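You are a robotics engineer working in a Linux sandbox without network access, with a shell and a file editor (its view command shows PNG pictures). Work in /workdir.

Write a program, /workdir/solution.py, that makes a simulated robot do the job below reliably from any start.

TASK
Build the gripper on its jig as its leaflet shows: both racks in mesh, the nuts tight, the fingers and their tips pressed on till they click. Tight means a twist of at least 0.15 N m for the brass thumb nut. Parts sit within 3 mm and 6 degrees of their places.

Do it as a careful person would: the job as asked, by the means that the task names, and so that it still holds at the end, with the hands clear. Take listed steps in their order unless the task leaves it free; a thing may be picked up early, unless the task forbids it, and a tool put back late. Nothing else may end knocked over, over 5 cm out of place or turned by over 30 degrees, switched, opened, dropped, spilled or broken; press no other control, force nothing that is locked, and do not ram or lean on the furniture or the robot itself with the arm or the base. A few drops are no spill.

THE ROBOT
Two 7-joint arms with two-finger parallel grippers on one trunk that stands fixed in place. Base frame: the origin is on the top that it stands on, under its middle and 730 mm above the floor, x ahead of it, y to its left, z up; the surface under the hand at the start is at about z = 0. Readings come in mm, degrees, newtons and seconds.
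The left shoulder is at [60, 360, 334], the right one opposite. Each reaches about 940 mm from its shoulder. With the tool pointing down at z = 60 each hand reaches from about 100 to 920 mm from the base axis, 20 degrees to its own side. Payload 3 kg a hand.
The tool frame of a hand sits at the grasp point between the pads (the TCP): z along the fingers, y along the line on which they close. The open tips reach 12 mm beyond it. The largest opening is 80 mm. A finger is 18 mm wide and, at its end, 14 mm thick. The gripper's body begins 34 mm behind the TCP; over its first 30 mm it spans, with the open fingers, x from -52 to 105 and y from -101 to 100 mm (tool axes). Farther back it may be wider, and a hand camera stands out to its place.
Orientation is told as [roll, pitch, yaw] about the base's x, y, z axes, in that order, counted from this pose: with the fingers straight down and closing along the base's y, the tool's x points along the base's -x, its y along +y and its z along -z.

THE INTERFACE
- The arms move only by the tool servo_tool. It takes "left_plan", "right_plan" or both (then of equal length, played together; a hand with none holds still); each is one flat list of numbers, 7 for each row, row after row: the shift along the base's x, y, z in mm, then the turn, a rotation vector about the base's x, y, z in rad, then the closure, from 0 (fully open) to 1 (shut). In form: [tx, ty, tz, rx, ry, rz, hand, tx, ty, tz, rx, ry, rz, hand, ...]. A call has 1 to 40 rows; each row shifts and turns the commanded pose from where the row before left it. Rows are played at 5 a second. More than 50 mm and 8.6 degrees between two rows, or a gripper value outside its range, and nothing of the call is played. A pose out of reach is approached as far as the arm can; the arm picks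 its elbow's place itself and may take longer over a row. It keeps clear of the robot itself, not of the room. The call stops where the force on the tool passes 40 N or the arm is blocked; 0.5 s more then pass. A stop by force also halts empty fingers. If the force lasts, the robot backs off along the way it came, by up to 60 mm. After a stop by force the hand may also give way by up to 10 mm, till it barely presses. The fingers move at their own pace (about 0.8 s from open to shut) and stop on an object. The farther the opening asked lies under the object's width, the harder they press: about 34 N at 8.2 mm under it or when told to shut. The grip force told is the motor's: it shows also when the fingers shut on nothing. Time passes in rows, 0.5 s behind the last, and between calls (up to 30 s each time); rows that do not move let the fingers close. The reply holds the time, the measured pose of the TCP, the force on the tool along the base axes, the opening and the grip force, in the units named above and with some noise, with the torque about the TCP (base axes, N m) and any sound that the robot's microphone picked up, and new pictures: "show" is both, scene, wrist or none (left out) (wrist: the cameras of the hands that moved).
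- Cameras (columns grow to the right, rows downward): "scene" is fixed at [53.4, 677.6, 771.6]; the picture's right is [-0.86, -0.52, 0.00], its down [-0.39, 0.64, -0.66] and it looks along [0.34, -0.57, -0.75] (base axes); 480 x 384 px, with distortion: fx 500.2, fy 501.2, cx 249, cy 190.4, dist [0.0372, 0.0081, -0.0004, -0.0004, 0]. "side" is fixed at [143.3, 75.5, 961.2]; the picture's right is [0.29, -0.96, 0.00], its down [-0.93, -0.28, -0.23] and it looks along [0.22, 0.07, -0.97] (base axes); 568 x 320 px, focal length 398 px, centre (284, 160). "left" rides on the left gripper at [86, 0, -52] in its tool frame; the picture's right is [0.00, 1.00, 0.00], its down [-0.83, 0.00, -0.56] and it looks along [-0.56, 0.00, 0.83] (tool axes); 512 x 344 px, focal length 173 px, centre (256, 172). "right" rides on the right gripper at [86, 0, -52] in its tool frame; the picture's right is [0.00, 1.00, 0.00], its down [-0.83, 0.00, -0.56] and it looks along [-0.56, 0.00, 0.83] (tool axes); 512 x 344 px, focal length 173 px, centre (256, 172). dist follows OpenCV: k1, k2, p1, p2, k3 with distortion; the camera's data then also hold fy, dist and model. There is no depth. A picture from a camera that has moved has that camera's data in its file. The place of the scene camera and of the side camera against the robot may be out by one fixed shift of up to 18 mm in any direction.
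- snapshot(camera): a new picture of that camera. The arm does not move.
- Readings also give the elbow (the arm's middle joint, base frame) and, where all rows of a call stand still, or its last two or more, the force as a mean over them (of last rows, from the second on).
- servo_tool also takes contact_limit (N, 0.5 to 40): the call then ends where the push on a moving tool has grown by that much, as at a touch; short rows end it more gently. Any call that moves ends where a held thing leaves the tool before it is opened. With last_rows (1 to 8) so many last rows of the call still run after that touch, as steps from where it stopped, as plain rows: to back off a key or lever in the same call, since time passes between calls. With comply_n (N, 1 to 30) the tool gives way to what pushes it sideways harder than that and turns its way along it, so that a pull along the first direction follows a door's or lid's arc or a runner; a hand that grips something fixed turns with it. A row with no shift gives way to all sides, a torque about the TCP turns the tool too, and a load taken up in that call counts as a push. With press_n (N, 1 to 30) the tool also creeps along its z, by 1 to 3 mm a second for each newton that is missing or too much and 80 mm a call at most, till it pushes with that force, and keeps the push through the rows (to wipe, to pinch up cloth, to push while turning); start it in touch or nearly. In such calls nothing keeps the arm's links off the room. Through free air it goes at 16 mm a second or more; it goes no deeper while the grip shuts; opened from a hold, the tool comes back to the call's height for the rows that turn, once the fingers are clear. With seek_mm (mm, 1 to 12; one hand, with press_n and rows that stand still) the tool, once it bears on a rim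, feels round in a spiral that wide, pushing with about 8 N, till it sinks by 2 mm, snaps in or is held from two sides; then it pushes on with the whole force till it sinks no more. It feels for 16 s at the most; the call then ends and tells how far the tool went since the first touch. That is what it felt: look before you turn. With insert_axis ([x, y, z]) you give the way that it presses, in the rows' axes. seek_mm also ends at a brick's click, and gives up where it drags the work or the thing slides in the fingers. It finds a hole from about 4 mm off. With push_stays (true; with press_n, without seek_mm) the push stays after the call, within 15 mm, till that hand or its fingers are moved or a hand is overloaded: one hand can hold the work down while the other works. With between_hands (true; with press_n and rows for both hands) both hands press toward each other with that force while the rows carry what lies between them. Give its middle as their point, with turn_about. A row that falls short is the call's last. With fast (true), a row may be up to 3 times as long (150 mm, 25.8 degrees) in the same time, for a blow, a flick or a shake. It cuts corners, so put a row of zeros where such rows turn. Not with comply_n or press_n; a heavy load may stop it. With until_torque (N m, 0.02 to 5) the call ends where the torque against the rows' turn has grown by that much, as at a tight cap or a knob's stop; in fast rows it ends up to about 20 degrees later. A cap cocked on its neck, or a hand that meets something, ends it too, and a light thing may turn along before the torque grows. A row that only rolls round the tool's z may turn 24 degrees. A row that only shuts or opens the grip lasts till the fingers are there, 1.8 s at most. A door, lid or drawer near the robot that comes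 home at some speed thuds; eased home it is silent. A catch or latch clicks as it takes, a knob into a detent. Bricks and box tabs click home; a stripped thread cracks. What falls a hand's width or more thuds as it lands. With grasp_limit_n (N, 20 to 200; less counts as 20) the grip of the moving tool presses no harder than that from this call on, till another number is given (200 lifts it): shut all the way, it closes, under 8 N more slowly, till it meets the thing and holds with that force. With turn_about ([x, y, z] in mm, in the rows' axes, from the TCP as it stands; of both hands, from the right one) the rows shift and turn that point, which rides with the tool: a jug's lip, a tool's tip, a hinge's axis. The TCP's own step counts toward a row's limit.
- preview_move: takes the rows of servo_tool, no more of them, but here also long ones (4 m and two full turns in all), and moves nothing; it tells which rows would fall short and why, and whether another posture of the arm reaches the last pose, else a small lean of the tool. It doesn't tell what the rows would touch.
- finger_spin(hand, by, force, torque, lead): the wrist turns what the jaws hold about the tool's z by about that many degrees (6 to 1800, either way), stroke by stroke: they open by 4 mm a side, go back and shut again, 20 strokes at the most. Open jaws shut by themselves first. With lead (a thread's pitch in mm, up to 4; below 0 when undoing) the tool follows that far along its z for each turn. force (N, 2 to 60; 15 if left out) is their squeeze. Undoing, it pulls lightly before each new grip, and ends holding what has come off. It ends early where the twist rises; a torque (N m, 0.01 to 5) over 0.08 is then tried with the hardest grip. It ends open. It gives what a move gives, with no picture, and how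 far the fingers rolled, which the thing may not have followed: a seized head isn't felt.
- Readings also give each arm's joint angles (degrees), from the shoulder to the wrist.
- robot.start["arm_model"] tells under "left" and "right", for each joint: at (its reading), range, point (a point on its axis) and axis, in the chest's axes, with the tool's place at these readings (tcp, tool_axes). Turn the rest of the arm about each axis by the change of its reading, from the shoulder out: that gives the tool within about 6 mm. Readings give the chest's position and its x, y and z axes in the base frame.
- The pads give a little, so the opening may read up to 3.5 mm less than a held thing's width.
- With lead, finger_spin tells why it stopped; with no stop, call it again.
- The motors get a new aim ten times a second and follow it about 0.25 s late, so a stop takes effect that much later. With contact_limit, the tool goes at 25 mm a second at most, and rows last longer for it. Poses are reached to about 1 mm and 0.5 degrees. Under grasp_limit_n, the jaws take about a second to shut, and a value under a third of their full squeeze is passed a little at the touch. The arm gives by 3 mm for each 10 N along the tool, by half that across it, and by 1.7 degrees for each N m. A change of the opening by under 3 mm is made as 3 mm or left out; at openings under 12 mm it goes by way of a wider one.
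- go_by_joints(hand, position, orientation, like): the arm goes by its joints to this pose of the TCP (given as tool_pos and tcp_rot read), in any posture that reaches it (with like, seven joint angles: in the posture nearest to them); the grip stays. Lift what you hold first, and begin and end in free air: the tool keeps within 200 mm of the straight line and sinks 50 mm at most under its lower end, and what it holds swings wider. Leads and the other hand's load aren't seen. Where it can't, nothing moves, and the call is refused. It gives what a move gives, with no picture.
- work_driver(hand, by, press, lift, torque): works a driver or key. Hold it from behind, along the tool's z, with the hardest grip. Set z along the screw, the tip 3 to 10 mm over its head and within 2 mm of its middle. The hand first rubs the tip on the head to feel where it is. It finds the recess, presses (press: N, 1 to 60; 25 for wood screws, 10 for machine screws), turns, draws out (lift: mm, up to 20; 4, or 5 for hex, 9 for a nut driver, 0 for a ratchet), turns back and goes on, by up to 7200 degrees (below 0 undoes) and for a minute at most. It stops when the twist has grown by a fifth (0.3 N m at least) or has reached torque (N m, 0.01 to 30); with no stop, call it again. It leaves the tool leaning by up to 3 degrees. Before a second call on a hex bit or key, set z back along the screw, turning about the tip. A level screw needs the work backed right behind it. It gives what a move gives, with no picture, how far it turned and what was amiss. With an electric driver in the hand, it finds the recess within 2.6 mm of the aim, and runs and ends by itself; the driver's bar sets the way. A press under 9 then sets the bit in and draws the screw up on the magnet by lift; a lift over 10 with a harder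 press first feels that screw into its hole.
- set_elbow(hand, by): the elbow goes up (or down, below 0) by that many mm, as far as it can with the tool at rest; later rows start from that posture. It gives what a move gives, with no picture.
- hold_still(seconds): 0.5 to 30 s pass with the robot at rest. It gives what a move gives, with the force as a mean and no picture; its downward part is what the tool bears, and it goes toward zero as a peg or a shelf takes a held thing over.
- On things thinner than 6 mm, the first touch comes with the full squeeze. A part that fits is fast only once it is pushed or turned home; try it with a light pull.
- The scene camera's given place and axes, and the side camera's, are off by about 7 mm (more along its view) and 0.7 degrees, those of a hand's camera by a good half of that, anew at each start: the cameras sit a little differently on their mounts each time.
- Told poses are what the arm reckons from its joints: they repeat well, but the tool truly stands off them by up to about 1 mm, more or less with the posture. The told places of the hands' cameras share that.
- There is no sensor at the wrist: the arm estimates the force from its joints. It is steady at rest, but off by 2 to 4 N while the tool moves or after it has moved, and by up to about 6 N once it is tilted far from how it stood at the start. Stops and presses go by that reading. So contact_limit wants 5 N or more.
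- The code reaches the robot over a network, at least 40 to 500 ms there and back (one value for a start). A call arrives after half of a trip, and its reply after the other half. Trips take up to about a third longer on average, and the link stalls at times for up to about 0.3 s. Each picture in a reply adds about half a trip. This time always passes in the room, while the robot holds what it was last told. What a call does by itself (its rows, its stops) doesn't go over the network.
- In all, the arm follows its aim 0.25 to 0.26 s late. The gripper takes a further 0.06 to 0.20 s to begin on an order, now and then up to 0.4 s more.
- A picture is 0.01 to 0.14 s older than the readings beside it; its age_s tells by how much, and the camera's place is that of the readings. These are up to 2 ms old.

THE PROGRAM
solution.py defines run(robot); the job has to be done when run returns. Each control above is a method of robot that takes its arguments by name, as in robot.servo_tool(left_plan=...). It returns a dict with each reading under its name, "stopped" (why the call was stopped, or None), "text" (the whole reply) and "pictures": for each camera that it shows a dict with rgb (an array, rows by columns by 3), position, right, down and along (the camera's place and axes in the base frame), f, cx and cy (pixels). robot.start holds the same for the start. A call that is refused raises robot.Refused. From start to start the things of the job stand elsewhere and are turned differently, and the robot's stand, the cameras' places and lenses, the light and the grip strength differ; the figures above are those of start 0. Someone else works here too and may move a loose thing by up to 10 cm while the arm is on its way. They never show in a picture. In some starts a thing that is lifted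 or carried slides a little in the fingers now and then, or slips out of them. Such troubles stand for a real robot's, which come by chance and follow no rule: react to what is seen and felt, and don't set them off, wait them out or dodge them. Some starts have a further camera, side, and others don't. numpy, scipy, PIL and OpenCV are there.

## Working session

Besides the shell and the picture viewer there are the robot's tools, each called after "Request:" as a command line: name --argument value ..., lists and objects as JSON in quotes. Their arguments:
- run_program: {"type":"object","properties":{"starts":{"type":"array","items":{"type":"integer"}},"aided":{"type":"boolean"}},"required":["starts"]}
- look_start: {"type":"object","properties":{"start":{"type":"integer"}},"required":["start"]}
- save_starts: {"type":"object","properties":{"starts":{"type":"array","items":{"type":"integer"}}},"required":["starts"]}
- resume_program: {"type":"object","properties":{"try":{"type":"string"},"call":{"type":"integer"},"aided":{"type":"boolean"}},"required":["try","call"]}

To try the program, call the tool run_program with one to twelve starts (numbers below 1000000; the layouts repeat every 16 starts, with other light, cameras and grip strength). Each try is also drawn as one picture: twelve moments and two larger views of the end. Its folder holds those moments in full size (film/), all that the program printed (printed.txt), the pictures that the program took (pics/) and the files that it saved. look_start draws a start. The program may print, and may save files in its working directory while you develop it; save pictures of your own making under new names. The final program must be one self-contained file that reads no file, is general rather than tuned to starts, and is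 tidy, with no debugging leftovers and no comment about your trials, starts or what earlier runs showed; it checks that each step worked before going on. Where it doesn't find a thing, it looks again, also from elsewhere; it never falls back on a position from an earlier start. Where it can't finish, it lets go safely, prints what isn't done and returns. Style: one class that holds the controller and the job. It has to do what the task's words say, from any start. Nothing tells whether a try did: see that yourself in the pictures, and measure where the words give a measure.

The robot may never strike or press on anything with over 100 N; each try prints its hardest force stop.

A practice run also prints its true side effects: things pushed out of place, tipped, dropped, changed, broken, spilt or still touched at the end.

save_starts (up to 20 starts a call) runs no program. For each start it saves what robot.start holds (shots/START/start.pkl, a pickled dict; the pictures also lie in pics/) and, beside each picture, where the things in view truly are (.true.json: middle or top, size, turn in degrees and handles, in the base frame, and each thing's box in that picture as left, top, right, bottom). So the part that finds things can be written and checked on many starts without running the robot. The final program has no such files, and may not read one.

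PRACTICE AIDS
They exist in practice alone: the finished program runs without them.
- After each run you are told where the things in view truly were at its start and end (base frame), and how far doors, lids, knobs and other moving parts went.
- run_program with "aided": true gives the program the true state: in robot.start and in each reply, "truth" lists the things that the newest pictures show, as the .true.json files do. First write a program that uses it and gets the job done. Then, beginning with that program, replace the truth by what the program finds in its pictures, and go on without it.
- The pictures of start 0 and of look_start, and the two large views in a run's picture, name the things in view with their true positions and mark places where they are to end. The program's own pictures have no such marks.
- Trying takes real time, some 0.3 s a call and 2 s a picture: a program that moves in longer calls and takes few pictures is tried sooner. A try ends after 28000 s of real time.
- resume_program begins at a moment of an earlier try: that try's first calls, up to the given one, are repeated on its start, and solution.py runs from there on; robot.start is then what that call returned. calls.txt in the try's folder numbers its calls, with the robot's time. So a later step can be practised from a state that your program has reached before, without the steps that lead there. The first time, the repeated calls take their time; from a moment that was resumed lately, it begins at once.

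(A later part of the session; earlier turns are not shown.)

View /workdir/v/a.png

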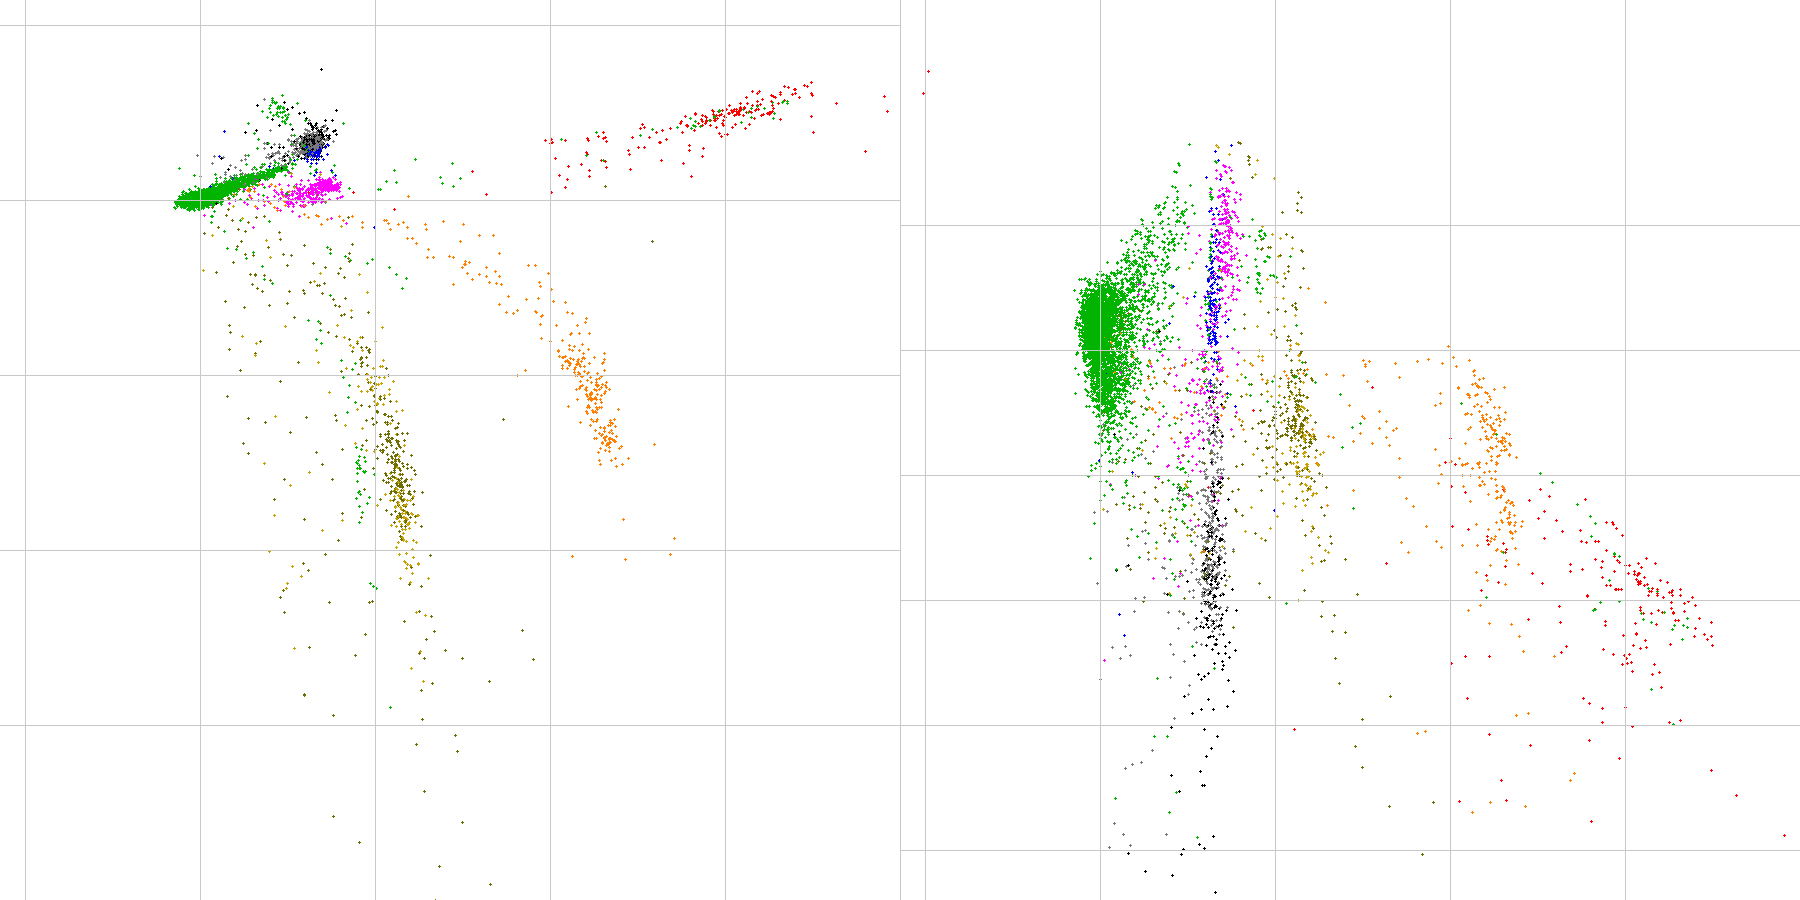

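```bash
cd /workdir; ls; ls dev; wc -l dev/*.py; cat dev/a_geom.py
```

```text
dev
pics
runs
shots
solution.py
start0
v
a_geom.py
b_parts.py
base.py
build.sh
c_vision.py
d_arm.py
e_motion.py
he0.pkl
he6.pkl
lab.py
m1.py
m10.py
m11.py
m12.py
m13.py
m14.py
m2.py
m3.py
m4.py
m5.py
m6.py
m7.py
m8.py
m9.py
meas.py
mods.py
mont.py
sv.py
x_collect.py
x_probe.py
x_survey.py
  153 dev/a_geom.py
   48 dev/b_parts.py
   30 dev/base.py
  133 dev/c_vision.py
  140 dev/d_arm.py
  104 dev/e_motion.py
   27 dev/lab.py
    7 dev/m1.py
   11 dev/m10.py
   12 dev/m11.py
    8 dev/m12.py
   20 dev/m13.py
   27 dev/m14.py
   15 dev/m2.py
   14 dev/m3.py
   10 dev/m4.py
   13 dev/m5.py
   20 dev/m6.py
   10 dev/m7.py
   15 dev/m8.py
   11 dev/m9.py
   98 dev/meas.py
   28 dev/mods.py
   12 dev/mont.py
    7 dev/sv.py
   35 dev/x_collect.py
   21 dev/x_probe.py
   15 dev/x_survey.py
 1044 total
from functools import lru_cache
from types import SimpleNamespace

import cv2
import numpy as np
from scipy.ndimage import grey_dilation
from scipy.spatial import ConvexHull
from scipy.spatial.transform import Rotation

EX, EY, EZ = np.eye(3)


# ---------------------------------------------------------------- poses (4 x 4, mm)

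def pose(position=(0, 0, 0), rotation=np.eye(3)):
    result = np.eye(4)
    result[:3, :3], result[:3, 3] = rotation, position
    return result


def turn(axis, degrees):
    return pose(rotation=Rotation.from_rotvec(np.radians(degrees) * unit(axis)).as_matrix())


def shift(x, y, z):
    return pose((x, y, z))


def inverse(p):
    return pose(-p[:3, :3].T @ p[:3, 3], p[:3, :3].T)


def apply(p, points):
    return np.asarray(points, float) @ p[:3, :3].T + p[:3, 3]


def unit(v):
    v = np.asarray(v, float)
    return v / (np.linalg.norm(v, axis=-1, keepdims=True) + 1e-12)


def rotvec(matrix):
    return Rotation.from_matrix(matrix[:3, :3]).as_rotvec()


def nudged(p, step):
    """The pose shifted by step[:3] and turned about its own origin by step[3:], in outer axes."""
    return pose(p[:3, 3] + step[:3], Rotation.from_rotvec(step[3:]).as_matrix() @ p[:3, :3])


def difference(a, b):
    """The step that nudges pose a onto pose b."""
    return np.r_[b[:3, 3] - a[:3, 3], rotvec(b[:3, :3] @ a[:3, :3].T)]


# ---------------------------------------------------------------- solids

def prism(outline, z0, z1, top=None, cut=False):
    low = np.c_[outline, np.full(len(outline), z0)].astype(float)
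    high = np.c_[outline if top is None else top, np.full(len(outline), z1)].astype(float)
    edges = [(ring[i - 1], ring[i]) for ring in (low, high) for i in range(len(ring))]
    return SimpleNamespace(corners=np.r_[low, high], edges=edges + list(zip(low, high)), cut=cut, round=None)


def rectangle(x0, x1, y0, y1):
    return [(x0, y0), (x1, y0), (x1, y1), (x0, y1)]


def box(x0, x1, y0, y1, z0, z1, cut=False):
    return prism(rectangle(x0, x1, y0, y1), z0, z1, cut=cut)


def rod(x, y, radius, z0, z1, top=None, cut=False):
    top = radius if top is None else top
    angles = np.linspace(0, 2 * np.pi, 16 if radius < 15 else 40, endpoint=False)
    circle = np.c_[np.cos(angles), np.sin(angles)]
    solid = prism([x, y] + radius * circle, z0, z1, [x, y] + top * circle, cut)
    solid.edges, solid.round = [], (x, y, radius, top, z0, z1)
    return solid


def edge_samples(solids, spacing):
    points, tangents = [], []
    for solid in solids:
        for a, b in solid.edges:
            count = max(1, int(np.linalg.norm(b - a) / spacing + 0.3))
            points += [a + (b - a) * (i + 0.5) / count for i in range(count)]
            tangents += [unit(b - a)] * count
        if solid.round:
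            x, y, r0, r1, z0, z1 = solid.round
            for radius, z in ((r0, z0), (r1, z1)):
                for a in np.linspace(0, 2 * np.pi, 4 * max(2, int(1.6 * radius / spacing + 0.4)), endpoint=False):
                    points.append([x + radius * np.cos(a), y + radius * np.sin(a), z])
                    tangents.append([-np.sin(a), np.cos(a), 0])
    return np.array(points), np.array(tangents)


def body(solids, spacing=2.0):
    """A rigid body made of convex solids, some of them cut out, with points along its creases."""
    planes = [np.unique(np.round(ConvexHull(s.corners).equations, 5), axis=0) for s in solids]
    for plane, solid in zip(planes, solids):
        plane[:, 3] -= 0.02 if solid.cut else 0.005
    corners = np.concatenate([s.corners for s in solids if not s.cut])
    b = SimpleNamespace(planes=np.concatenate(planes), first=np.cumsum([0] + [len(p) for p in planes[:-1]]),
                        cut=np.array([s.cut for s in solids]), hull=corners[ConvexHull(corners).vertices],
                        rounds=[s.round for s in solids if s.round and not s.cut], spacing=spacing, solids=solids,
                        pieces=[(plane, s.corners) for plane, s in zip(planes, solids) if not s.cut])
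    b.middle = (corners.min(0) + corners.max(0)) / 2
    b.radius = np.linalg.norm(corners - b.middle, axis=1).max()
    points, tangents = edge_samples(solids, spacing)
    across = unit(np.cross(tangents, np.where(np.abs(tangents[:, 2:]) > 0.9, EX, EZ)))
    other = np.cross(tangents, across)
    filled = sum(depth_outside(b, points + 0.45 * (np.cos(a) * across + np.sin(a) * other)) < 0
                 for a in (np.arange(12) + 0.5) * np.pi / 6)
    b.crease = filled % 6 > 0
    b.points, b.tangents = points[b.crease], tangents[b.crease]
    return b


def depth_outside(b, points):
    """Roughly the signed distance of points from a body, never more than the true one."""
    each = np.maximum.reduceat(points @ b.planes[:, :3].T + b.planes[:, 3], b.first, axis=1)
    distance = each[:, ~b.cut].min(1)
    return np.maximum(distance, -each[:, b.cut].min(1)) if b.cut.any() else distance


def first_hit(b, eye, rays):
    """How far along each ray (as a multiple of it) the body begins; inf where it is missed."""
    slope = rays @ b.planes[:, :3].T
    slope[np.abs(slope) < 1e-9] = 1e-9
    t = -(b.planes[:, :3] @ eye + b.planes[:, 3]) / slope
    enter = np.maximum.reduceat(np.where(slope < 0, t, 0), b.first, axis=1)
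    leave = np.minimum.reduceat(np.where(slope > 0, t, np.inf), b.first, axis=1)
    hit = enter[:, ~b.cut]
    for k in np.flatnonzero(b.cut):
        hit = np.where((hit >= enter[:, k, None]) & (hit < leave[:, k, None]), leave[:, k, None], hit)
    return np.where(hit < leave[:, ~b.cut], hit, np.inf).min(1)


def outline_of_rounds(b, eye):
    points, tangents = [np.zeros((0, 3))], [np.zeros((0, 3))]
    for x, y, r0, r1, z0, z1 in b.rounds:
        offset = eye[:2] - [x, y]
        count = int((z1 - z0) / b.spacing)
        reach = (r0 + (r1 - r0) * (eye[2] - z0) / (z1 - z0)) / (np.linalg.norm(offset) + 1e-9)
        if count and abs(reach) < 0.9:
            along = (np.arange(count)[:, None] + 0.5) / count
            for side in (-1, 1):
                a = np.arctan2(offset[1], offset[0]) + side * np.arccos(reach)
                low, high = (np.array([x + r * np.cos(a), y + r * np.sin(a), z]) for r, z in ((r0, z0), (r1, z1)))
                points.append(low + along * (high - low))
                tangents.append(np.tile(unit(high - low), (count, 1)))
    return np.concatenate(points), np.concatenate(tangents)
```

```bash
cd /workdir/dev; cat b_parts.py; cat c_vision.py
```

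```text
# ---------------------------------------------------------------- the robot's and the bench's shapes (mm)

SIDES = {'left': 1, 'right': -1}
DOWN = pose(rotation=np.diag([-1.0, 1, -1]))
CAMERA = np.array([86.0, 0, -52])
FINGER_BOXES = [((-9, 0, -6), (9, 14.5, 12)), ((-10.5, 4, -16), (10.5, 21, -6)), ((-10.5, 4, -36), (10.5, 27, -16))]
HAND_BOXES = [((-27, -103, -50), (27, 103, -32.5)), ((-53, -103, -128), (35, 103, -43)),
              ((69, -18, -85), (101, 18, -49)), ((35, -12, -128), (106, 12, -58))]
WRIST_RADIUS = 62
JAW = body([box(-10, 10, -0.5, 16, -7, 13),
            prism(rectangle(-11.5, 11.5, 10, 30), -24, -6, rectangle(-10.5, 10.5, 5, 18)),
            box(-11.5, 11.5, 4, 30, -40, -22)], 50)
PALM = body([box(-30, 30, -110, 110, -90, -32)], 200)
TRUNK = body([rod(10, 0, 52, 0, 62), box(-110, 74, -29, 29, 85, 130), rod(5, 0, 24, 130, 700)]
             + [solid for y in (-360, 360) for solid in (rod(60, y, 72, 0, 400), box(-90, 132, y - 95, y + 95, 0, 25))], 500)
LEAFLET = body([prism(rectangle(0, 193, -210, 210), 0, 262, rectangle(183, 193, -210, 210))], 12)
CELL, MAP_CORNER, MAP_SIZE = 2.0, np.array([-200.0, -800]), (560, 880)

JIG = body([box(-70, 70, -55, 55, 0, 7.8), rod(0, 0, 44.3, 7.8, 26), rod(0, 0, 13.05, 20, 26, cut=True)]
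           + [rod(0, y, 2.85, 26, 90.5) for y in (-33, 33)]
           + [rod(x, y, 4, 7.8, 8.2) for x in (-59.5, 59.5) for y in (-44.5, 44.5)], 3)


# ---------------------------------------------------------------- the parts, each with its origin at its foot

PITCH = 2 * np.pi
BOTH = (-1, 1)
MOTOR = body([rod(0, 0, 12, 0, 24.8), rod(0, 0, 12.45, 24.8, 39.3), rod(0, 0, 3, 39.3, 62.5)])
HOUSING = body([box(-23.3, 23.3, -40.2, 40.2, 0, 35), rod(0, 0, 13.2, 0, 35, cut=True)]
               + [rod(0, 33 * s, 3.43, 0, 35, cut=True) for s in BOTH], 2.5)
GUIDE = body([box(-57.9, 57.9, -23.5, 23.5, 0, 4), box(-9, 9, -40.5, 40.5, 0, 4), rod(0, 0, 3.5, 0, 4, cut=True)]
             + [solid for s in BOTH for solid in (box(-57.9, 57.9, *sorted((19.7 * s, 23.5 * s)), 4, 13.4),
                                                  box(*sorted((15 * s, 57.9 * s)), -7.6, 7.6, 4, 13.4),
                                                  rod(0, 33 * s, 7.75, 4, 14), rod(0, 33 * s, 3.46, 0, 14, cut=True))], 3)
TOOTH = np.array([(7, -1.3), (11.4, -0.4), (11.4, 0.4), (7, 1.3)])
PINION = body([rod(0, 0, 7.05, 0, 23.6), rod(0, 0, 3.2, 0, 23.6, cut=True)]
              + [prism(TOOTH @ turn(EZ, 18 + 36 * i)[:2, :2], 3, 6) for i in range(10)], 1.6)
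RACK = body([box(-28.3, 28.3, -5.5, 1.35, 0, 9.5), box(-26.4, -14.3, -5.45, 2.7, 9.5, 30.4),
             prism(rectangle(-26.4, -14.3, -5.45, 2.7), 30.4, 31.7, rectangle(-25.2, -15.5, -4.25, 1.5))]
            + [prism(np.array([(-2.2, 1.35), (-0.8, 5.5), (0.8, 5.5), (2.2, 1.35)]) + [i * PITCH, 0], 4, 5.7) for i in range(-3, 5)])
COVER = body([box(-57.9, 57.9, -23.45, 23.45, 0, 6), box(-9, 9, -40.8, 40.8, 0, 6), rod(0, 0, 7.7, 0, 6, cut=True)]
             + [solid for s in BOTH for solid in (box(*sorted((4.4 * s, 52.75 * s)), *sorted((10.5 * s, 19.5 * s)), 0, 6, True),
                                                  rod(0, 33 * s, 3.25, 0, 6, cut=True))], 3)
NUT = body([rod(0, 0, 7, 0, 3.3), rod(0, 0, 9.85, 3.3, 15.9), rod(0, 0, 3.25, 0, 15.9, cut=True)], 1.6)
FINGER = body([box(-9, 9, -24.8, 7.4, 0, 15.9), box(-8.55, -0.55, -24, -5.9, 15.9, 61.3), box(-6.3, 6.3, -4.3, 4.3, 0, 13, True)])
TIP = body([box(-6.7, 6.7, -12.1, 12.1, 0.2, 21.7), box(-4.35, 4.35, -9.35, 9.35, 0, 17, True)], 1.6)


# ---------------------------------------------------------------- pictures

def make_view(picture, mount, tool, opening):
    """A hand camera's picture, with the hand's own fingers as things that hide the rest."""
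    u, _, vt = np.linalg.svd(np.array([picture['right'], picture['down'], picture['along']], float).T)
    told = pose(picture['position'], u @ vt)
    rgb = np.asarray(picture['rgb'])
    hiders = [(JAW, tool @ turn(EZ, a) @ shift(0, opening / 2, 0)) for a in (0, 180)] + [(PALM, tool)]
    return SimpleNamespace(told=told, camera=told @ mount, tool=tool, f=float(picture['f']), rgb=rgb, hiders=hiders,
                           centre=np.array([picture['cx'], picture['cy']]) - 0.5, opening=opening,
                           image=cv2.GaussianBlur(np.sqrt(rgb.astype(np.float32) + 4), (0, 0), 0.5))


def project(view, points):
    local = apply(inverse(view.camera), points)
    return local[..., :2] / np.maximum(local[..., 2:], 1e-3) * view.f + view.centre


def in_picture(view, pixels, border=4):
    size = np.array(view.rgb.shape[1::-1]) - 1
    return np.all((pixels > border) & (pixels < size - border), axis=-1)


def unhidden(view, points, hiders):
    eye = view.camera[:3, 3]
    seen = np.ones(len(points), bool)
    for b, p in hiders:
        rays = points - eye
        to_middle = apply(p, b.middle) - eye
        near = seen & (np.linalg.norm(np.cross(unit(rays), to_middle), axis=1) < b.radius)
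        if near.any():
            hit = first_hit(b, apply(inverse(p), eye), rays[near] @ p[:3, :3])
            seen[near] = hit > 1 - 0.7 / np.linalg.norm(rays[near], axis=1)
    return seen


def visible_edges(b, p, view, hiders=()):
    """Points on the body's edges that the view shows: in space, in the picture, and the edge's normal there."""
    points, tangents = outline_of_rounds(b, apply(inverse(p), view.camera[:3, 3]))
    points, tangents = apply(p, np.r_[b.points, points]), np.r_[b.tangents, tangents] @ p[:3, :3].T
    pixels = project(view, points)
    keep = in_picture(view, pixels) & (np.abs(np.sum(unit(points - view.camera[:3, 3]) * tangents, axis=1)) < 0.96)
    keep[keep] = unhidden(view, points[keep], [(b, p), *view.hiders, *hiders])
    along = unit(project(view, points[keep] + 0.5 * tangents[keep]) - pixels[keep])
    return points[keep], pixels[keep], along[:, ::-1] * [-1, 1]


def sample(image, pixels, method=cv2.INTER_LINEAR):
    pixels = np.asarray(pixels, np.float32)
    return cv2.remap(image, pixels[..., 0], pixels[..., 1], method, borderMode=cv2.BORDER_REPLICATE)


def find_edges(view, pixels, normals, window):
    """For each pixel, how far along its normal the likeliest edge lies, and how clear that edge is (0 to 1)."""
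    steps = np.arange(-window - 1, window + 1.01, 0.5)
    line = pixels[:, None] + steps[:, None] * normals[:, None]
    side = 0.8 * normals[:, None, ::-1] * [1, -1]
    left, middle, right = (sample(view.image, line + k * side, cv2.INTER_CUBIC) for k in (-1, 0, 1))
    profile = (left + middle + right) / 3
    slope = np.linalg.norm(profile[:, 2:] - profile[:, :-2], axis=2)
    askew = np.linalg.norm(left - right, axis=2)[:, 2:-2] / 1.6
    before, here, after = slope[:, :-2], slope[:, 1:-1], slope[:, 2:]
    clarity = np.clip((here - 1.2 * askew - 0.12) / 0.6, 0, 1) * (here >= after) * (here > before)
    merit = clarity * np.minimum(here, 3) ** 0.3 * np.exp(-0.5 * (steps[2:-2] / (0.6 * window)) ** 2)
    at = np.arange(len(pixels)), merit.argmax(1)
    bend = np.minimum(before[at] - 2 * here[at] + after[at], -1e-6)
    return steps[2:-2][at[1]] + np.clip(0.25 * (before[at] - after[at]) / bend, -0.25, 0.25), clarity[at]


def edge_equations(b, p, view, window, hiders=()):
    """Rows that tie a step of the body's pose, and one of the camera's mount, to the offsets of the edges found."""
    points, pixels, normals = visible_edges(b, p, view, hiders)
    if not len(points):
        return np.zeros((0, 12)), np.zeros(0), np.zeros(0)
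    local = apply(inverse(view.camera), points)
    inner = np.c_[normals, -np.sum(normals * local[:, :2], axis=1) / local[:, 2]] * view.f / local[:, 2:]
    outer = inner @ view.camera[:3, :3].T
    rows = np.c_[outer, np.cross(points - p[:3, 3], outer), -inner, -np.cross(local, inner)]
    return (rows, *find_edges(view, pixels, normals, window))


def robust_step(equations, pull, offset, window, sway=0.35):
    """Least squares over views that each may stand `sway` mm off, with a prior `pull` towards `offset`."""
    step, slack = np.zeros(len(pull)), [np.zeros(3)] * len(equations)
    for _ in range(5):
        normal, side, parts = pull.copy(), pull @ offset, []
        for (rows, offsets, clarity), s in zip(equations, slack):
            rows, moves = rows[:, :len(pull)], rows[:, :3]
            weight = 2 * clarity / (1 + ((offsets - rows @ step - moves @ s) / (0.27 * window)) ** 2)
            own = np.linalg.inv(moves.T @ (moves * weight[:, None]) + np.eye(3) / sway ** 2)
            shared, own_side = rows.T @ (moves * weight[:, None]), moves.T @ (weight * offsets)
            normal += rows.T @ (rows * weight[:, None]) - shared @ own @ shared.T
            side += rows.T @ (weight * offsets) - shared @ own @ own_side
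            parts.append((own, shared, own_side))
        step = np.linalg.solve(normal, side)
        slack = [own @ (own_side - shared.T @ step) for own, shared, own_side in parts]
    return step


def agreement(equations, within=0.9):
    """The share of a body's visible edges that the pictures bear out."""
    found = np.concatenate([np.minimum(2 * clarity, 1) * (np.abs(offsets) < within) for _, offsets, clarity in equations])
    return found.sum() / (len(found) + 6)


def stiffness(spread, axes=np.eye(3)):
    """A prior for a pose step from its spreads along and about the given axes (mm, degrees)."""
    frame = np.kron(np.eye(2), axes)
    return frame @ np.diag(np.r_[spread[:3], np.radians(spread[3:])] ** -2.0) @ frame.T


def fit_pose(b, start, views, pull, windows=(4, 3, 2, 1.5, 1.5), hiders=(), sway=0.3):
    """The pose near `start` at which the body's edges lie on those of the pictures, and their agreement."""
    p = start
    for window in windows:
        equations = [edge_equations(b, p, view, window, hiders) for view in views]
        p = nudged(p, robust_step(equations, pull, difference(p, start), window, sway))
    return p, agreement([edge_equations(b, p, view, 1.5, hiders) for view in views])


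def fit_mount(b, start, views, mount, pull, windows):
    """Fits a body's pose and the way the camera sits on the hand together, and corrects the views."""
    p, both = start, np.zeros((12, 12))
    both[:6, :6], both[6:, 6:] = pull, stiffness([3, 3, 3, 0.4, 0.4, 0.4])
    for window in windows:
        equations = [edge_equations(b, p, view, window) for view in views]
        step = robust_step(equations, both, np.r_[difference(p, start), difference(mount, np.eye(4))], window)
        p, mount = nudged(p, step[:6]), mount @ nudged(np.eye(4), step[6:])
        for view in views:
            view.camera = view.told @ mount
    return p, mount, agreement([edge_equations(b, p, view, 1.5) for view in views])
```

```bash
cd /workdir/dev; cat d_arm.py; cat e_motion.py; cat x_survey.py; cat lab.py; cat build.sh
```

```text
# ---------------------------------------------------------------- the arm

def make_arm(model, chest):
    axes = np.array(model['axis'], float)
    limits = np.radians(model['range'])
    return SimpleNamespace(at=np.radians(model['at']), low=limits[:, 0], high=limits[:, 1], axes=unit(axes),
                           points=np.array(model['point']) + chest,
                           tool=pose(np.array(model['tcp']) + chest, np.array(model['tool_axes']).T))


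def forward(arm, joints):
    """For rows of joint angles: a point on each joint's axis, the axes, and the tool's pose."""
    chain = np.tile(np.eye(4), (len(joints), 1, 1))
    points, axes = np.zeros((2, len(joints), 7, 3))
    for i, (point, axis) in enumerate(zip(arm.points, arm.axes)):
        points[:, i], axes[:, i] = chain[:, :3, :3] @ point + chain[:, :3, 3], chain[:, :3, :3] @ axis
        angle = (joints[:, i] - arm.at[i])[:, None, None]
        cross = np.cross(np.eye(3), axis)
        link = np.tile(np.eye(4), (len(joints), 1, 1))
        link[:, :3, :3] += np.sin(angle) * cross + (1 - np.cos(angle)) * (cross @ cross)
        link[:, :3, 3] = point - link[:, :3, :3] @ point
        chain = chain @ link
    return points, axes, chain @ arm.tool


def solve(arm, goals, joints, rounds=25):
    """Joint angles near the given ones that reach the goals, and whether they do."""
    joints, margin = np.array(joints, float), np.radians(4)
    for _ in range(rounds + 1):
        points, axes, tools = forward(arm, joints)
        twist = Rotation.from_matrix(goals[:, :3, :3] @ tools[:, :3, :3].transpose(0, 2, 1)).as_rotvec()
        error = np.c_[(goals[:, :3, 3] - tools[:, :3, 3]) / 300, twist]
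        size = np.linalg.norm(error, axis=1, keepdims=True)
        if size.max() < 1e-3:
            break
        jacobian = np.concatenate([np.cross(axes, tools[:, None, :3, 3] - points) / 300, axes], axis=2)
        solver = jacobian @ np.linalg.inv(jacobian.transpose(0, 2, 1) @ jacobian + 2e-3 * np.eye(6))
        relax = -0.15 * joints * [0, 0, 1, 0, 0.3, 0, 0] * np.minimum(size * 10, 1)
        error = error * np.minimum(1, 0.5 / (size + 1e-9)) - np.einsum('nij,ni->nj', jacobian, relax)
        joints = np.clip(joints + relax + np.einsum('nij,nj->ni', solver, error), arm.low + margin, arm.high - margin)
    return joints, size[:, 0] < 0.01


def postures(arm, goals):
    """The plain elbow-up posture for each goal, and whether it reaches it."""
    wrist = goals[:, :3, 3] - 200 * goals[:, :3, 2] - arm.points[0]
    joints = np.tile(np.radians([0, 15, 0, 120, 0, 45, 0]), (len(goals), 1))
    joints[:, 0] = np.arctan2(wrist[:, 1], wrist[:, 0]) * np.sign(arm.axes[0, 2])
    _, axes, tools = forward(arm, joints)
    twist = Rotation.from_matrix(goals[:, :3, :3] @ tools[:, :3, :3].transpose(0, 2, 1)).as_quat()
    middle = (arm.low[6] + arm.high[6]) / 2
    spin = 2 * np.arctan2(np.sum(twist[:, :3] * axes[:, 6], axis=1), twist[:, 3])
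    joints[:, 6] = np.clip((spin - middle + np.pi) % (2 * np.pi) - np.pi + middle, arm.low[6], arm.high[6])
    return solve(arm, goals, joints, 40)


def line(a, b, step=40.0, degrees=8.0):
    """Evenly spaced poses from a (left out) to b."""
    change = difference(a, b)
    count = int(max(np.linalg.norm(change[:3]) / step, np.degrees(np.linalg.norm(change[3:])) / degrees) - 1e-6) + 1
    return [nudged(a, change * (i + 1) / count) for i in range(count)]


def raised(p, height):
    return shift(0, 0, height) @ p


def plan_rows(start, path, closure):
    return [float(x) for a, b in zip([start] + path, path) for x in (*difference(a, b), closure)]


def box_surface(low, high, spacing):
    """Points all over the faces of a box."""
    axes = [np.linspace(a, b, int((b - a) / spacing + 0.999) + 1) for a, b in zip(low, high)]
    points = np.stack(np.meshgrid(*axes), axis=-1).reshape(-1, 3)
    return points[(np.isclose(points, low) | np.isclose(points, high)).any(1)]


@lru_cache(maxsize=None)
def hand_points(opening):
    """Points on the two fingers and on the rest of the hand, in tool axes."""
    finger = np.concatenate([box_surface(*corners, 5) for corners in FINGER_BOXES]) + [0, opening / 2, 0]
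    return np.concatenate([finger, finger * [1, -1, 1]] + [box_surface(*corners, 9) for corners in HAND_BOXES])


# ---------------------------------------------------------------- the bench as a map of heights

def draw(heights, b, p, margin=0.0):
    """Raises the map to the top of the body, grown by the margin."""
    for planes, corners in b.pieces:
        corners = apply(p, corners)[:, :2]
        (i0, j0), (i1, j1) = (np.clip((end - MAP_CORNER) // CELL + more, 0, heights.shape).astype(int)
                              for end, more in ((corners.min(0) - 2 * margin, 0), (corners.max(0) + 2 * margin, 1)))
        normals = planes[:, :3] @ p[:3, :3].T
        normals[np.abs(normals[:, 2]) < 1e-6, 2] = 1e-6
        spots = MAP_CORNER + CELL * (np.moveaxis(np.mgrid[i0:i1, j0:j1], 0, -1) + 0.5)
        level = (margin - planes[:, 3] + normals @ p[:3, 3] - spots @ normals[:, :2].T) / normals[:, 2]
        top, bottom = level[..., normals[:, 2] > 0].min(-1), level[..., normals[:, 2] < 0].max(-1)
        heights[i0:i1, j0:j1] = np.maximum(heights[i0:i1, j0:j1], np.where(top >= bottom, top, 0))


def widened(heights, by):
    size = 2 * round(by / CELL) + 1
    return cv2.dilate(heights, cv2.getStructuringElement(cv2.MORPH_ELLIPSE, (size, size)))


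def make_relief(heights):
    """The map widened for tight work, for travel, and for the middles of the wrist's balls."""
    across = np.hypot(*np.mgrid[-7:8, -7:8]) * 5 * CELL
    ball = np.sqrt(np.maximum(WRIST_RADIUS ** 2 - across ** 2, 0))
    coarse = grey_dilation(widened(heights, 8)[2::5, 2::5], footprint=across < WRIST_RADIUS, structure=ball)
    return SimpleNamespace(tight=widened(heights, 2), wide=widened(heights, 10), wrist=np.kron(coarse, np.ones((5, 5))))


def headroom(heights, points):
    cells = np.clip((points[..., :2] - MAP_CORNER) * (1 / CELL), 0, np.array(heights.shape) - 1).astype(np.int32)
    return points[..., 2] - heights[cells[..., 0], cells[..., 1]]


def clearance(heights, tools, points):
    """For each tool pose, how high the points that ride with it keep over the map."""
    return np.concatenate([headroom(heights, points @ some[:, :3, :3].transpose(0, 2, 1) + some[:, None, :3, 3]).min(1)
                           for some in np.array_split(tools, len(tools) // 200 + 1)])


def wrist_clearance(relief, arm, joints):
    points, axes, tools = forward(arm, joints)
    middle, aside = points[:, 5], -75 * axes[:, 5]
    balls = [tools[:, :3, 3] - depth * tools[:, :3, 2] for depth in (150, 215)] + [middle, middle + aside]
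    balls += [middle + back * axes[:, 4] + share * aside for back, share in ((70, 0.9), (140, 0.6), (210, 0.2), (290, 0))]
    return headroom(relief.wrist, np.stack(balls, axis=1)).min(1)


def strain(joints):
    """How awkward each posture is: 0 when easy, 1 or more when the arm may not get there."""
    _, shoulder, swing, elbow, _, wrist, spin = np.degrees(joints).T
    return np.max([0 * elbow, (elbow - 150) / 19, (55 - elbow) / 30, (20 - wrist) / 42, (wrist - 120) / 50,
                   (np.abs(spin + 45) - 130) / 27, (np.abs(swing) - 30) / 50, (shoulder - 75) / 20], axis=0)


class Trouble(Exception):
    """A step didn't work."""


class GripperBuilder:
    """Builds the gripper on its jig, part by part."""

    # ------------------------------------------------------------ readings and plain moves

    def __init__(self, robot):
        self.robot, self.reading = robot, robot.start
        chest = np.array(robot.start['chest position'], float)
        self.arms = {hand: make_arm(robot.start['arm_model'][hand], chest) for hand in SIDES}
        self.aim = {hand: self.tool(hand) for hand in SIDES}
        self.closure = {hand: 1 - min(self.opening(hand), 80) / 80 for hand in SIDES}
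        self.mount = {hand: np.eye(4) for hand in SIDES}
        self.ground = np.zeros(MAP_SIZE, np.float32)
        draw(self.ground, TRUNK, np.eye(4), 4)

    def tool(self, hand):
        turned = Rotation.from_euler('xyz', self.reading[hand + '_tcp_rot'], degrees=True).as_matrix()
        return pose(self.reading[hand + '_tool_pos'], turned) @ DOWN

    def opening(self, hand):
        return self.reading[hand + '_gripper_width']

    def joints(self, hand):
        return np.radians(self.reading[hand + '_joint angles'])

    def play(self, hand, path, rest=0, **options):
        """Plays the poses as rows, then `rest` still ones. Returns why the arm stopped early, or None."""
        path = list(path) + [path[-1] if len(path) else self.aim[hand]] * rest
        for i in range(0, len(path), 40):
            rows = plan_rows(self.aim[hand], path[i:i + 40], self.closure[hand])
            self.reading = self.robot.servo_tool(**{hand + '_plan': rows}, **options)
            self.aim[hand] = path[i:i + 40][-1]
            if self.reading['stopped'] or 'press_n' in options:
                self.aim[hand] = self.tool(hand)
                return self.reading['stopped']
        return None

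    def look(self, hand):
        picture = self.robot.snapshot(camera=hand)['pictures'][hand]
        return make_view(picture, self.mount[hand], self.tool(hand), self.opening(hand))

    def in_reach(self, hand, path):
        path = path[::-1][::len(path) // 40 + 1][::-1]
        try:
            reply = self.robot.preview_move(**{hand + '_plan': plan_rows(self.aim[hand], path, self.closure[hand])})
        except self.robot.Refused:
            return False
        self.why = reply['text']
        return 'fall short' not in reply['text']

    def routes(self, hand, goal, relief, load=np.zeros((0, 3))):
        """Ways to the goal, as their corners: up, across at a height that clears the map, and down."""
        arm, start = self.arms[hand], self.aim[hand]
        points = np.r_[hand_points(round(self.opening(hand))), load]
        now, (end,) = self.joints(hand), postures(arm, goal[None])[0]
        count = int(max(np.abs(end - now).max() / 0.1, np.linalg.norm(goal[:3, 3] - start[:3, 3]) / 12)) + 2
        shares = np.linspace(0, 1, count)[:, None]
        seeds = now + shares * (end - now)
        arc = forward(arm, seeds)[2]
        arc = np.array([nudged(p, (1 - s) * difference(arc[0], start) + s * difference(arc[-1], goal)) for p, s in zip(arc, shares)])
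        chord = start[:3, 3] + shares * (goal[:3, 3] - start[:3, 3])
        for bow, bulge in ((0, 0), (1, 0), (1, 70), (0, 150)):
            swing = arc.copy()
            swing[:, :2, 3] = chord[:, :2] + bow * (arc[:, :2, 3] - chord[:, :2])
            swing[:, 0, 3] += bulge * 4 * shares[:, 0] * (1 - shares[:, 0])
            swing[:, 2, 3] = chord[:, 2]
            joints, reached = solve(arm, swing, seeds, 12)
            room = np.minimum(clearance(relief.wide, swing, points) - 14, wrist_clearance(relief, arm, joints) - 10)
            swing[:, 2, 3] = upper_hull(chord[:, 2] - np.minimum(room, 0))
            joints, reached = solve(arm, swing, joints, 12)
            if reached[1:].all() and swing[:, 2, 3].max() < 480 and np.degrees(joints[:, 3]).max() < max(170, np.degrees(now[3]) + 1):
                yield [swing[0], *swing[::-1][:-1:3][::-1], goal]

    def travel(self, hand, goal, relief, load=np.zeros((0, 3))):
        """Goes to the goal clear of the map. False if there is no way."""
        for corners in self.routes(hand, goal, relief, load):
            if self.in_reach(hand, corners):
                path = [p for a, b in zip([self.aim[hand]] + corners, corners) for p in line(a, b)]
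                if self.play(hand, path, 2):
                    raise Trouble('the arm was stopped on its way')
                return True
        return False


def upper_hull(values):
    """The lowest row of values, bent only downward, that lies nowhere under the given ones."""
    count = len(values)
    corners = np.r_[np.c_[np.arange(count), values], [[0, values.min() - 1], [count - 1, values.min() - 1]]]
    kept = np.union1d(ConvexHull(corners).vertices, [0, count - 1])
    kept = kept[kept < count]
    return np.interp(np.arange(count), kept, values[kept])


def camera_at(point, distance, yaw, lean, slant):
    """The tool's pose from which its camera sees the point at that distance, `slant` degrees off the vertical."""
    turned = turn(EZ, yaw) @ turn(EY, lean) @ DOWN
    ray = apply(turn(EZ, yaw) @ turn(EY, -slant), -EZ)
    return pose(point - distance * ray - apply(turned, CAMERA), turned[:3, :3])
import pickle, time
def run(robot):
    b=GripperBuilder(robot)
    draw(b.ground,body([box(545,900,-800,900,0,140),box(600,900,-800,900,0,265),box(480,900,-800,900,0,70),box(0,900,-800,900,0,70)],2000),np.eye(4))
    rel=make_relief(b.ground); n=[0]
    def go(h,g):
        ok=b.travel(h,g,rel)
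        if not ok: print('no route',np.round(g[:3,3]),getattr(b,'why','')[:150])
        return ok
    def snap(h,name):
        r=robot.snapshot(camera=h); p=r['pictures'][h]; p['tool']=b.tool(h); p['opening']=b.opening(h); p['truth']=r.get('truth'); p['joints']=b.joints(h); pickle.dump(p,open(f'{name}_{n[0]:02d}.pkl','wb')); n[0]+=1
    go('right',shift(350,-520,380)@turn(EZ,-30)@DOWN)
    h='left'; b.closure[h]=0.95
    for (x,y,z,yaw,lean) in [(430,520,280,0,25),(430,320,280,0,25),(430,120,280,0,25),(430,-80,280,0,25),(200,-110,280,0,34),(220,100,280,0,34),(250,300,280,0,34),(220,500,280,20,34)]:
        if go(h,camera_at(np.array([x,y,0.]),z,yaw,lean,0)): snap(h,'survey')
import sys,glob,pickle,time,os; sys.path.insert(0,'/workdir/dev')
from mont import grid
for _f in ('a_geom.py','b_parts.py','c_vision.py','d_arm.py'): exec(open('/workdir/dev/'+_f).read())
np.set_printoptions(precision=2,suppress=True,linewidth=200)
def LV(pat,mount=np.eye(4)):
    out=[]
    for f in sorted(glob.glob(f'/workdir/runs/{pat}*.pkl')):
        p=pickle.load(open(f,'rb')); v=make_view(p,mount,p['tool'],p['opening']); v.name=f; v.truth=p.get('truth'); out.append(v)
    return out
BOD={'gear motor':(MOTOR,(0,0,31.5)),'motor housing':(HOUSING,(0,0,17.5)),'rack guide':(GUIDE,(0,0,7)),'brass pinion':(PINION,(0,0,12)),'slotted cover':(COVER,(0,0,3)),'toothed rack':(RACK,(0,0,16)),'brass thumb nut':(NUT,(0,0,8)),'gripper finger':(FINGER,(0,-8.8,31)),'rubber fingertip':(TIP,(0,0,11))}
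def tpose(t):
    b,c=BOD[t['name']]; R=turn(EZ,t['yaw'])
    if t['name']=='brass pinion': R=R@turn(EZ,18)
    return pose(t['centre'])@R@turn(EY,t['tilt'])@shift(*-np.array(c))
def truths(vs):
    T={}
    for v in vs:
        for t in v.truth or []:
            if t['name'] in BOD: T[(t['name'],round(t['centre'][0]/9),round(t['centre'][1]/9))]=t
    return list(T.values())
def overlay(v,items,c,half,out=400,gam=.6):
    u=project(v,np.array(c,float)); z=apply(inverse(v.camera),c)[2]; s=out/2/(half*v.f/z)
    im=cv2.warpAffine(np.ascontiguousarray(v.rgb[...,::-1]),np.array([[s,0,out/2-s*u[0]],[0,s,out/2-s*u[1]]]),(out,out),flags=cv2.INTER_CUBIC); im=(255*(im/255.)**gam).astype(np.uint8)
    for i,(b,p) in enumerate(items):
        for q in (visible_edges(b,p,v,[x for j,x in enumerate(items) if j!=i])[1]-u)*s+out/2: cv2.circle(im,(int(q[0]*16),int(q[1]*16)),12,[(255,0,255),(0,255,255),(255,255,0)][i%3],-1,cv2.LINE_AA,4)
    return im
SURV=sorted(os.path.basename(d) for d in glob.glob('/workdir/runs/01[123]_*'))
#!/bin/sh
cd /workdir/dev; cat a_geom.py b_parts.py c_vision.py d_arm.py "$@" > ../solution.py
```

```bash
cd /workdir; ls v | tr '\n' ' '; ls runs; ls runs/011_start16; cat dev/sv.py dev/mont.py; ls shots shots/0
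```

```text
a.png b.png c.png d.png scene0.png scene1.png 002_start1
003_start0
004_start0
005_start0
006_start6
007_start0
008_start0
009_start0
010_start0
011_start16
012_start17
012_start18
012_start19
012_start20
012_start21
012_start22
012_start23
012_start24
013_start25
013_start26
013_start27
013_start29
calls.txt
film
film.png
pics
printed.txt
solution.py
survey_00.pkl
survey_01.pkl
survey_02.pkl
survey_03.pkl
survey_04.pkl
survey_05.pkl
survey_06.pkl
survey_07.pkl
import sys,glob,pickle,cv2,numpy as np
from mont import grid
ims=[]
for f in sorted(glob.glob(f'/workdir/runs/{sys.argv[1]}*/{sys.argv[2]}*.pkl'))[:12]:
    p=pickle.load(open(f,'rb')); ims.append(np.ascontiguousarray(p['rgb'][...,::-1])); 
    if 'joints' in p: print(np.degrees(p['joints']).round())
cv2.imwrite('/workdir/v/a.png',grid(ims,3))
import cv2, numpy as np, sys, pickle
def proj(p,X):
    X=np.atleast_2d(np.array(X,float))-p['position']
    z=X@p['along']; return np.c_[X@p['right']/z*p['f']+p['cx'],X@p['down']/z*p['f']+p['cy']]
def crop(p,c,half,out=380,gam=1.0):
    uv=proj(p,c)[0]; z=(np.array(c)-p['position'])@p['along']; r=half*p['f']/z
    s=out/(2*r); M=np.array([[s,0,out/2-s*uv[0]],[0,s,out/2-s*uv[1]]])
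    im=cv2.warpAffine(np.ascontiguousarray(p['rgb'][...,::-1]),M,(out,out),flags=cv2.INTER_CUBIC)
    return (255*(im/255.)**gam).astype(np.uint8)
def grid(ims,n):
    while len(ims)%n: ims=ims+[np.zeros_like(ims[0])]
    return np.vstack([np.hstack(ims[i:i+n]) for i in range(0,len(ims),n)])
shots:
0
1
10
11
12
13
14
15
2
3
4
5
6
7
8
9

shots/0:
pics
start.pkl
```

View /workdir/start0/pics/000_scene.png

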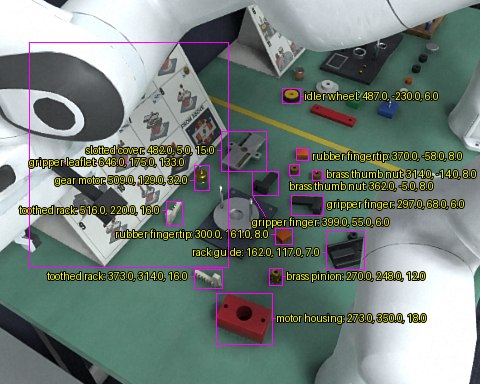

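```bash
cd /workdir/dev; python sv.py 011_start16 survey
```

```text
[-19.   3.   0. 132. -10.  74. -14.]
[ -7.  -1.  11. 136.   2.  75.   3.]
[  5.   7.  22. 127.  11.  74.  22.]
[ 19.  27.  27. 102.   9.  76.  41.]
[ 25.  13.  36. 124.  24.  64.  48.]
[ 13. -15.  28. 152.  29.  72.  22.]
[ -0. -26.  12. 162.  10.  77.   4.]
[-26. -23.  -9. 160. -11.  76.  -7.]
```

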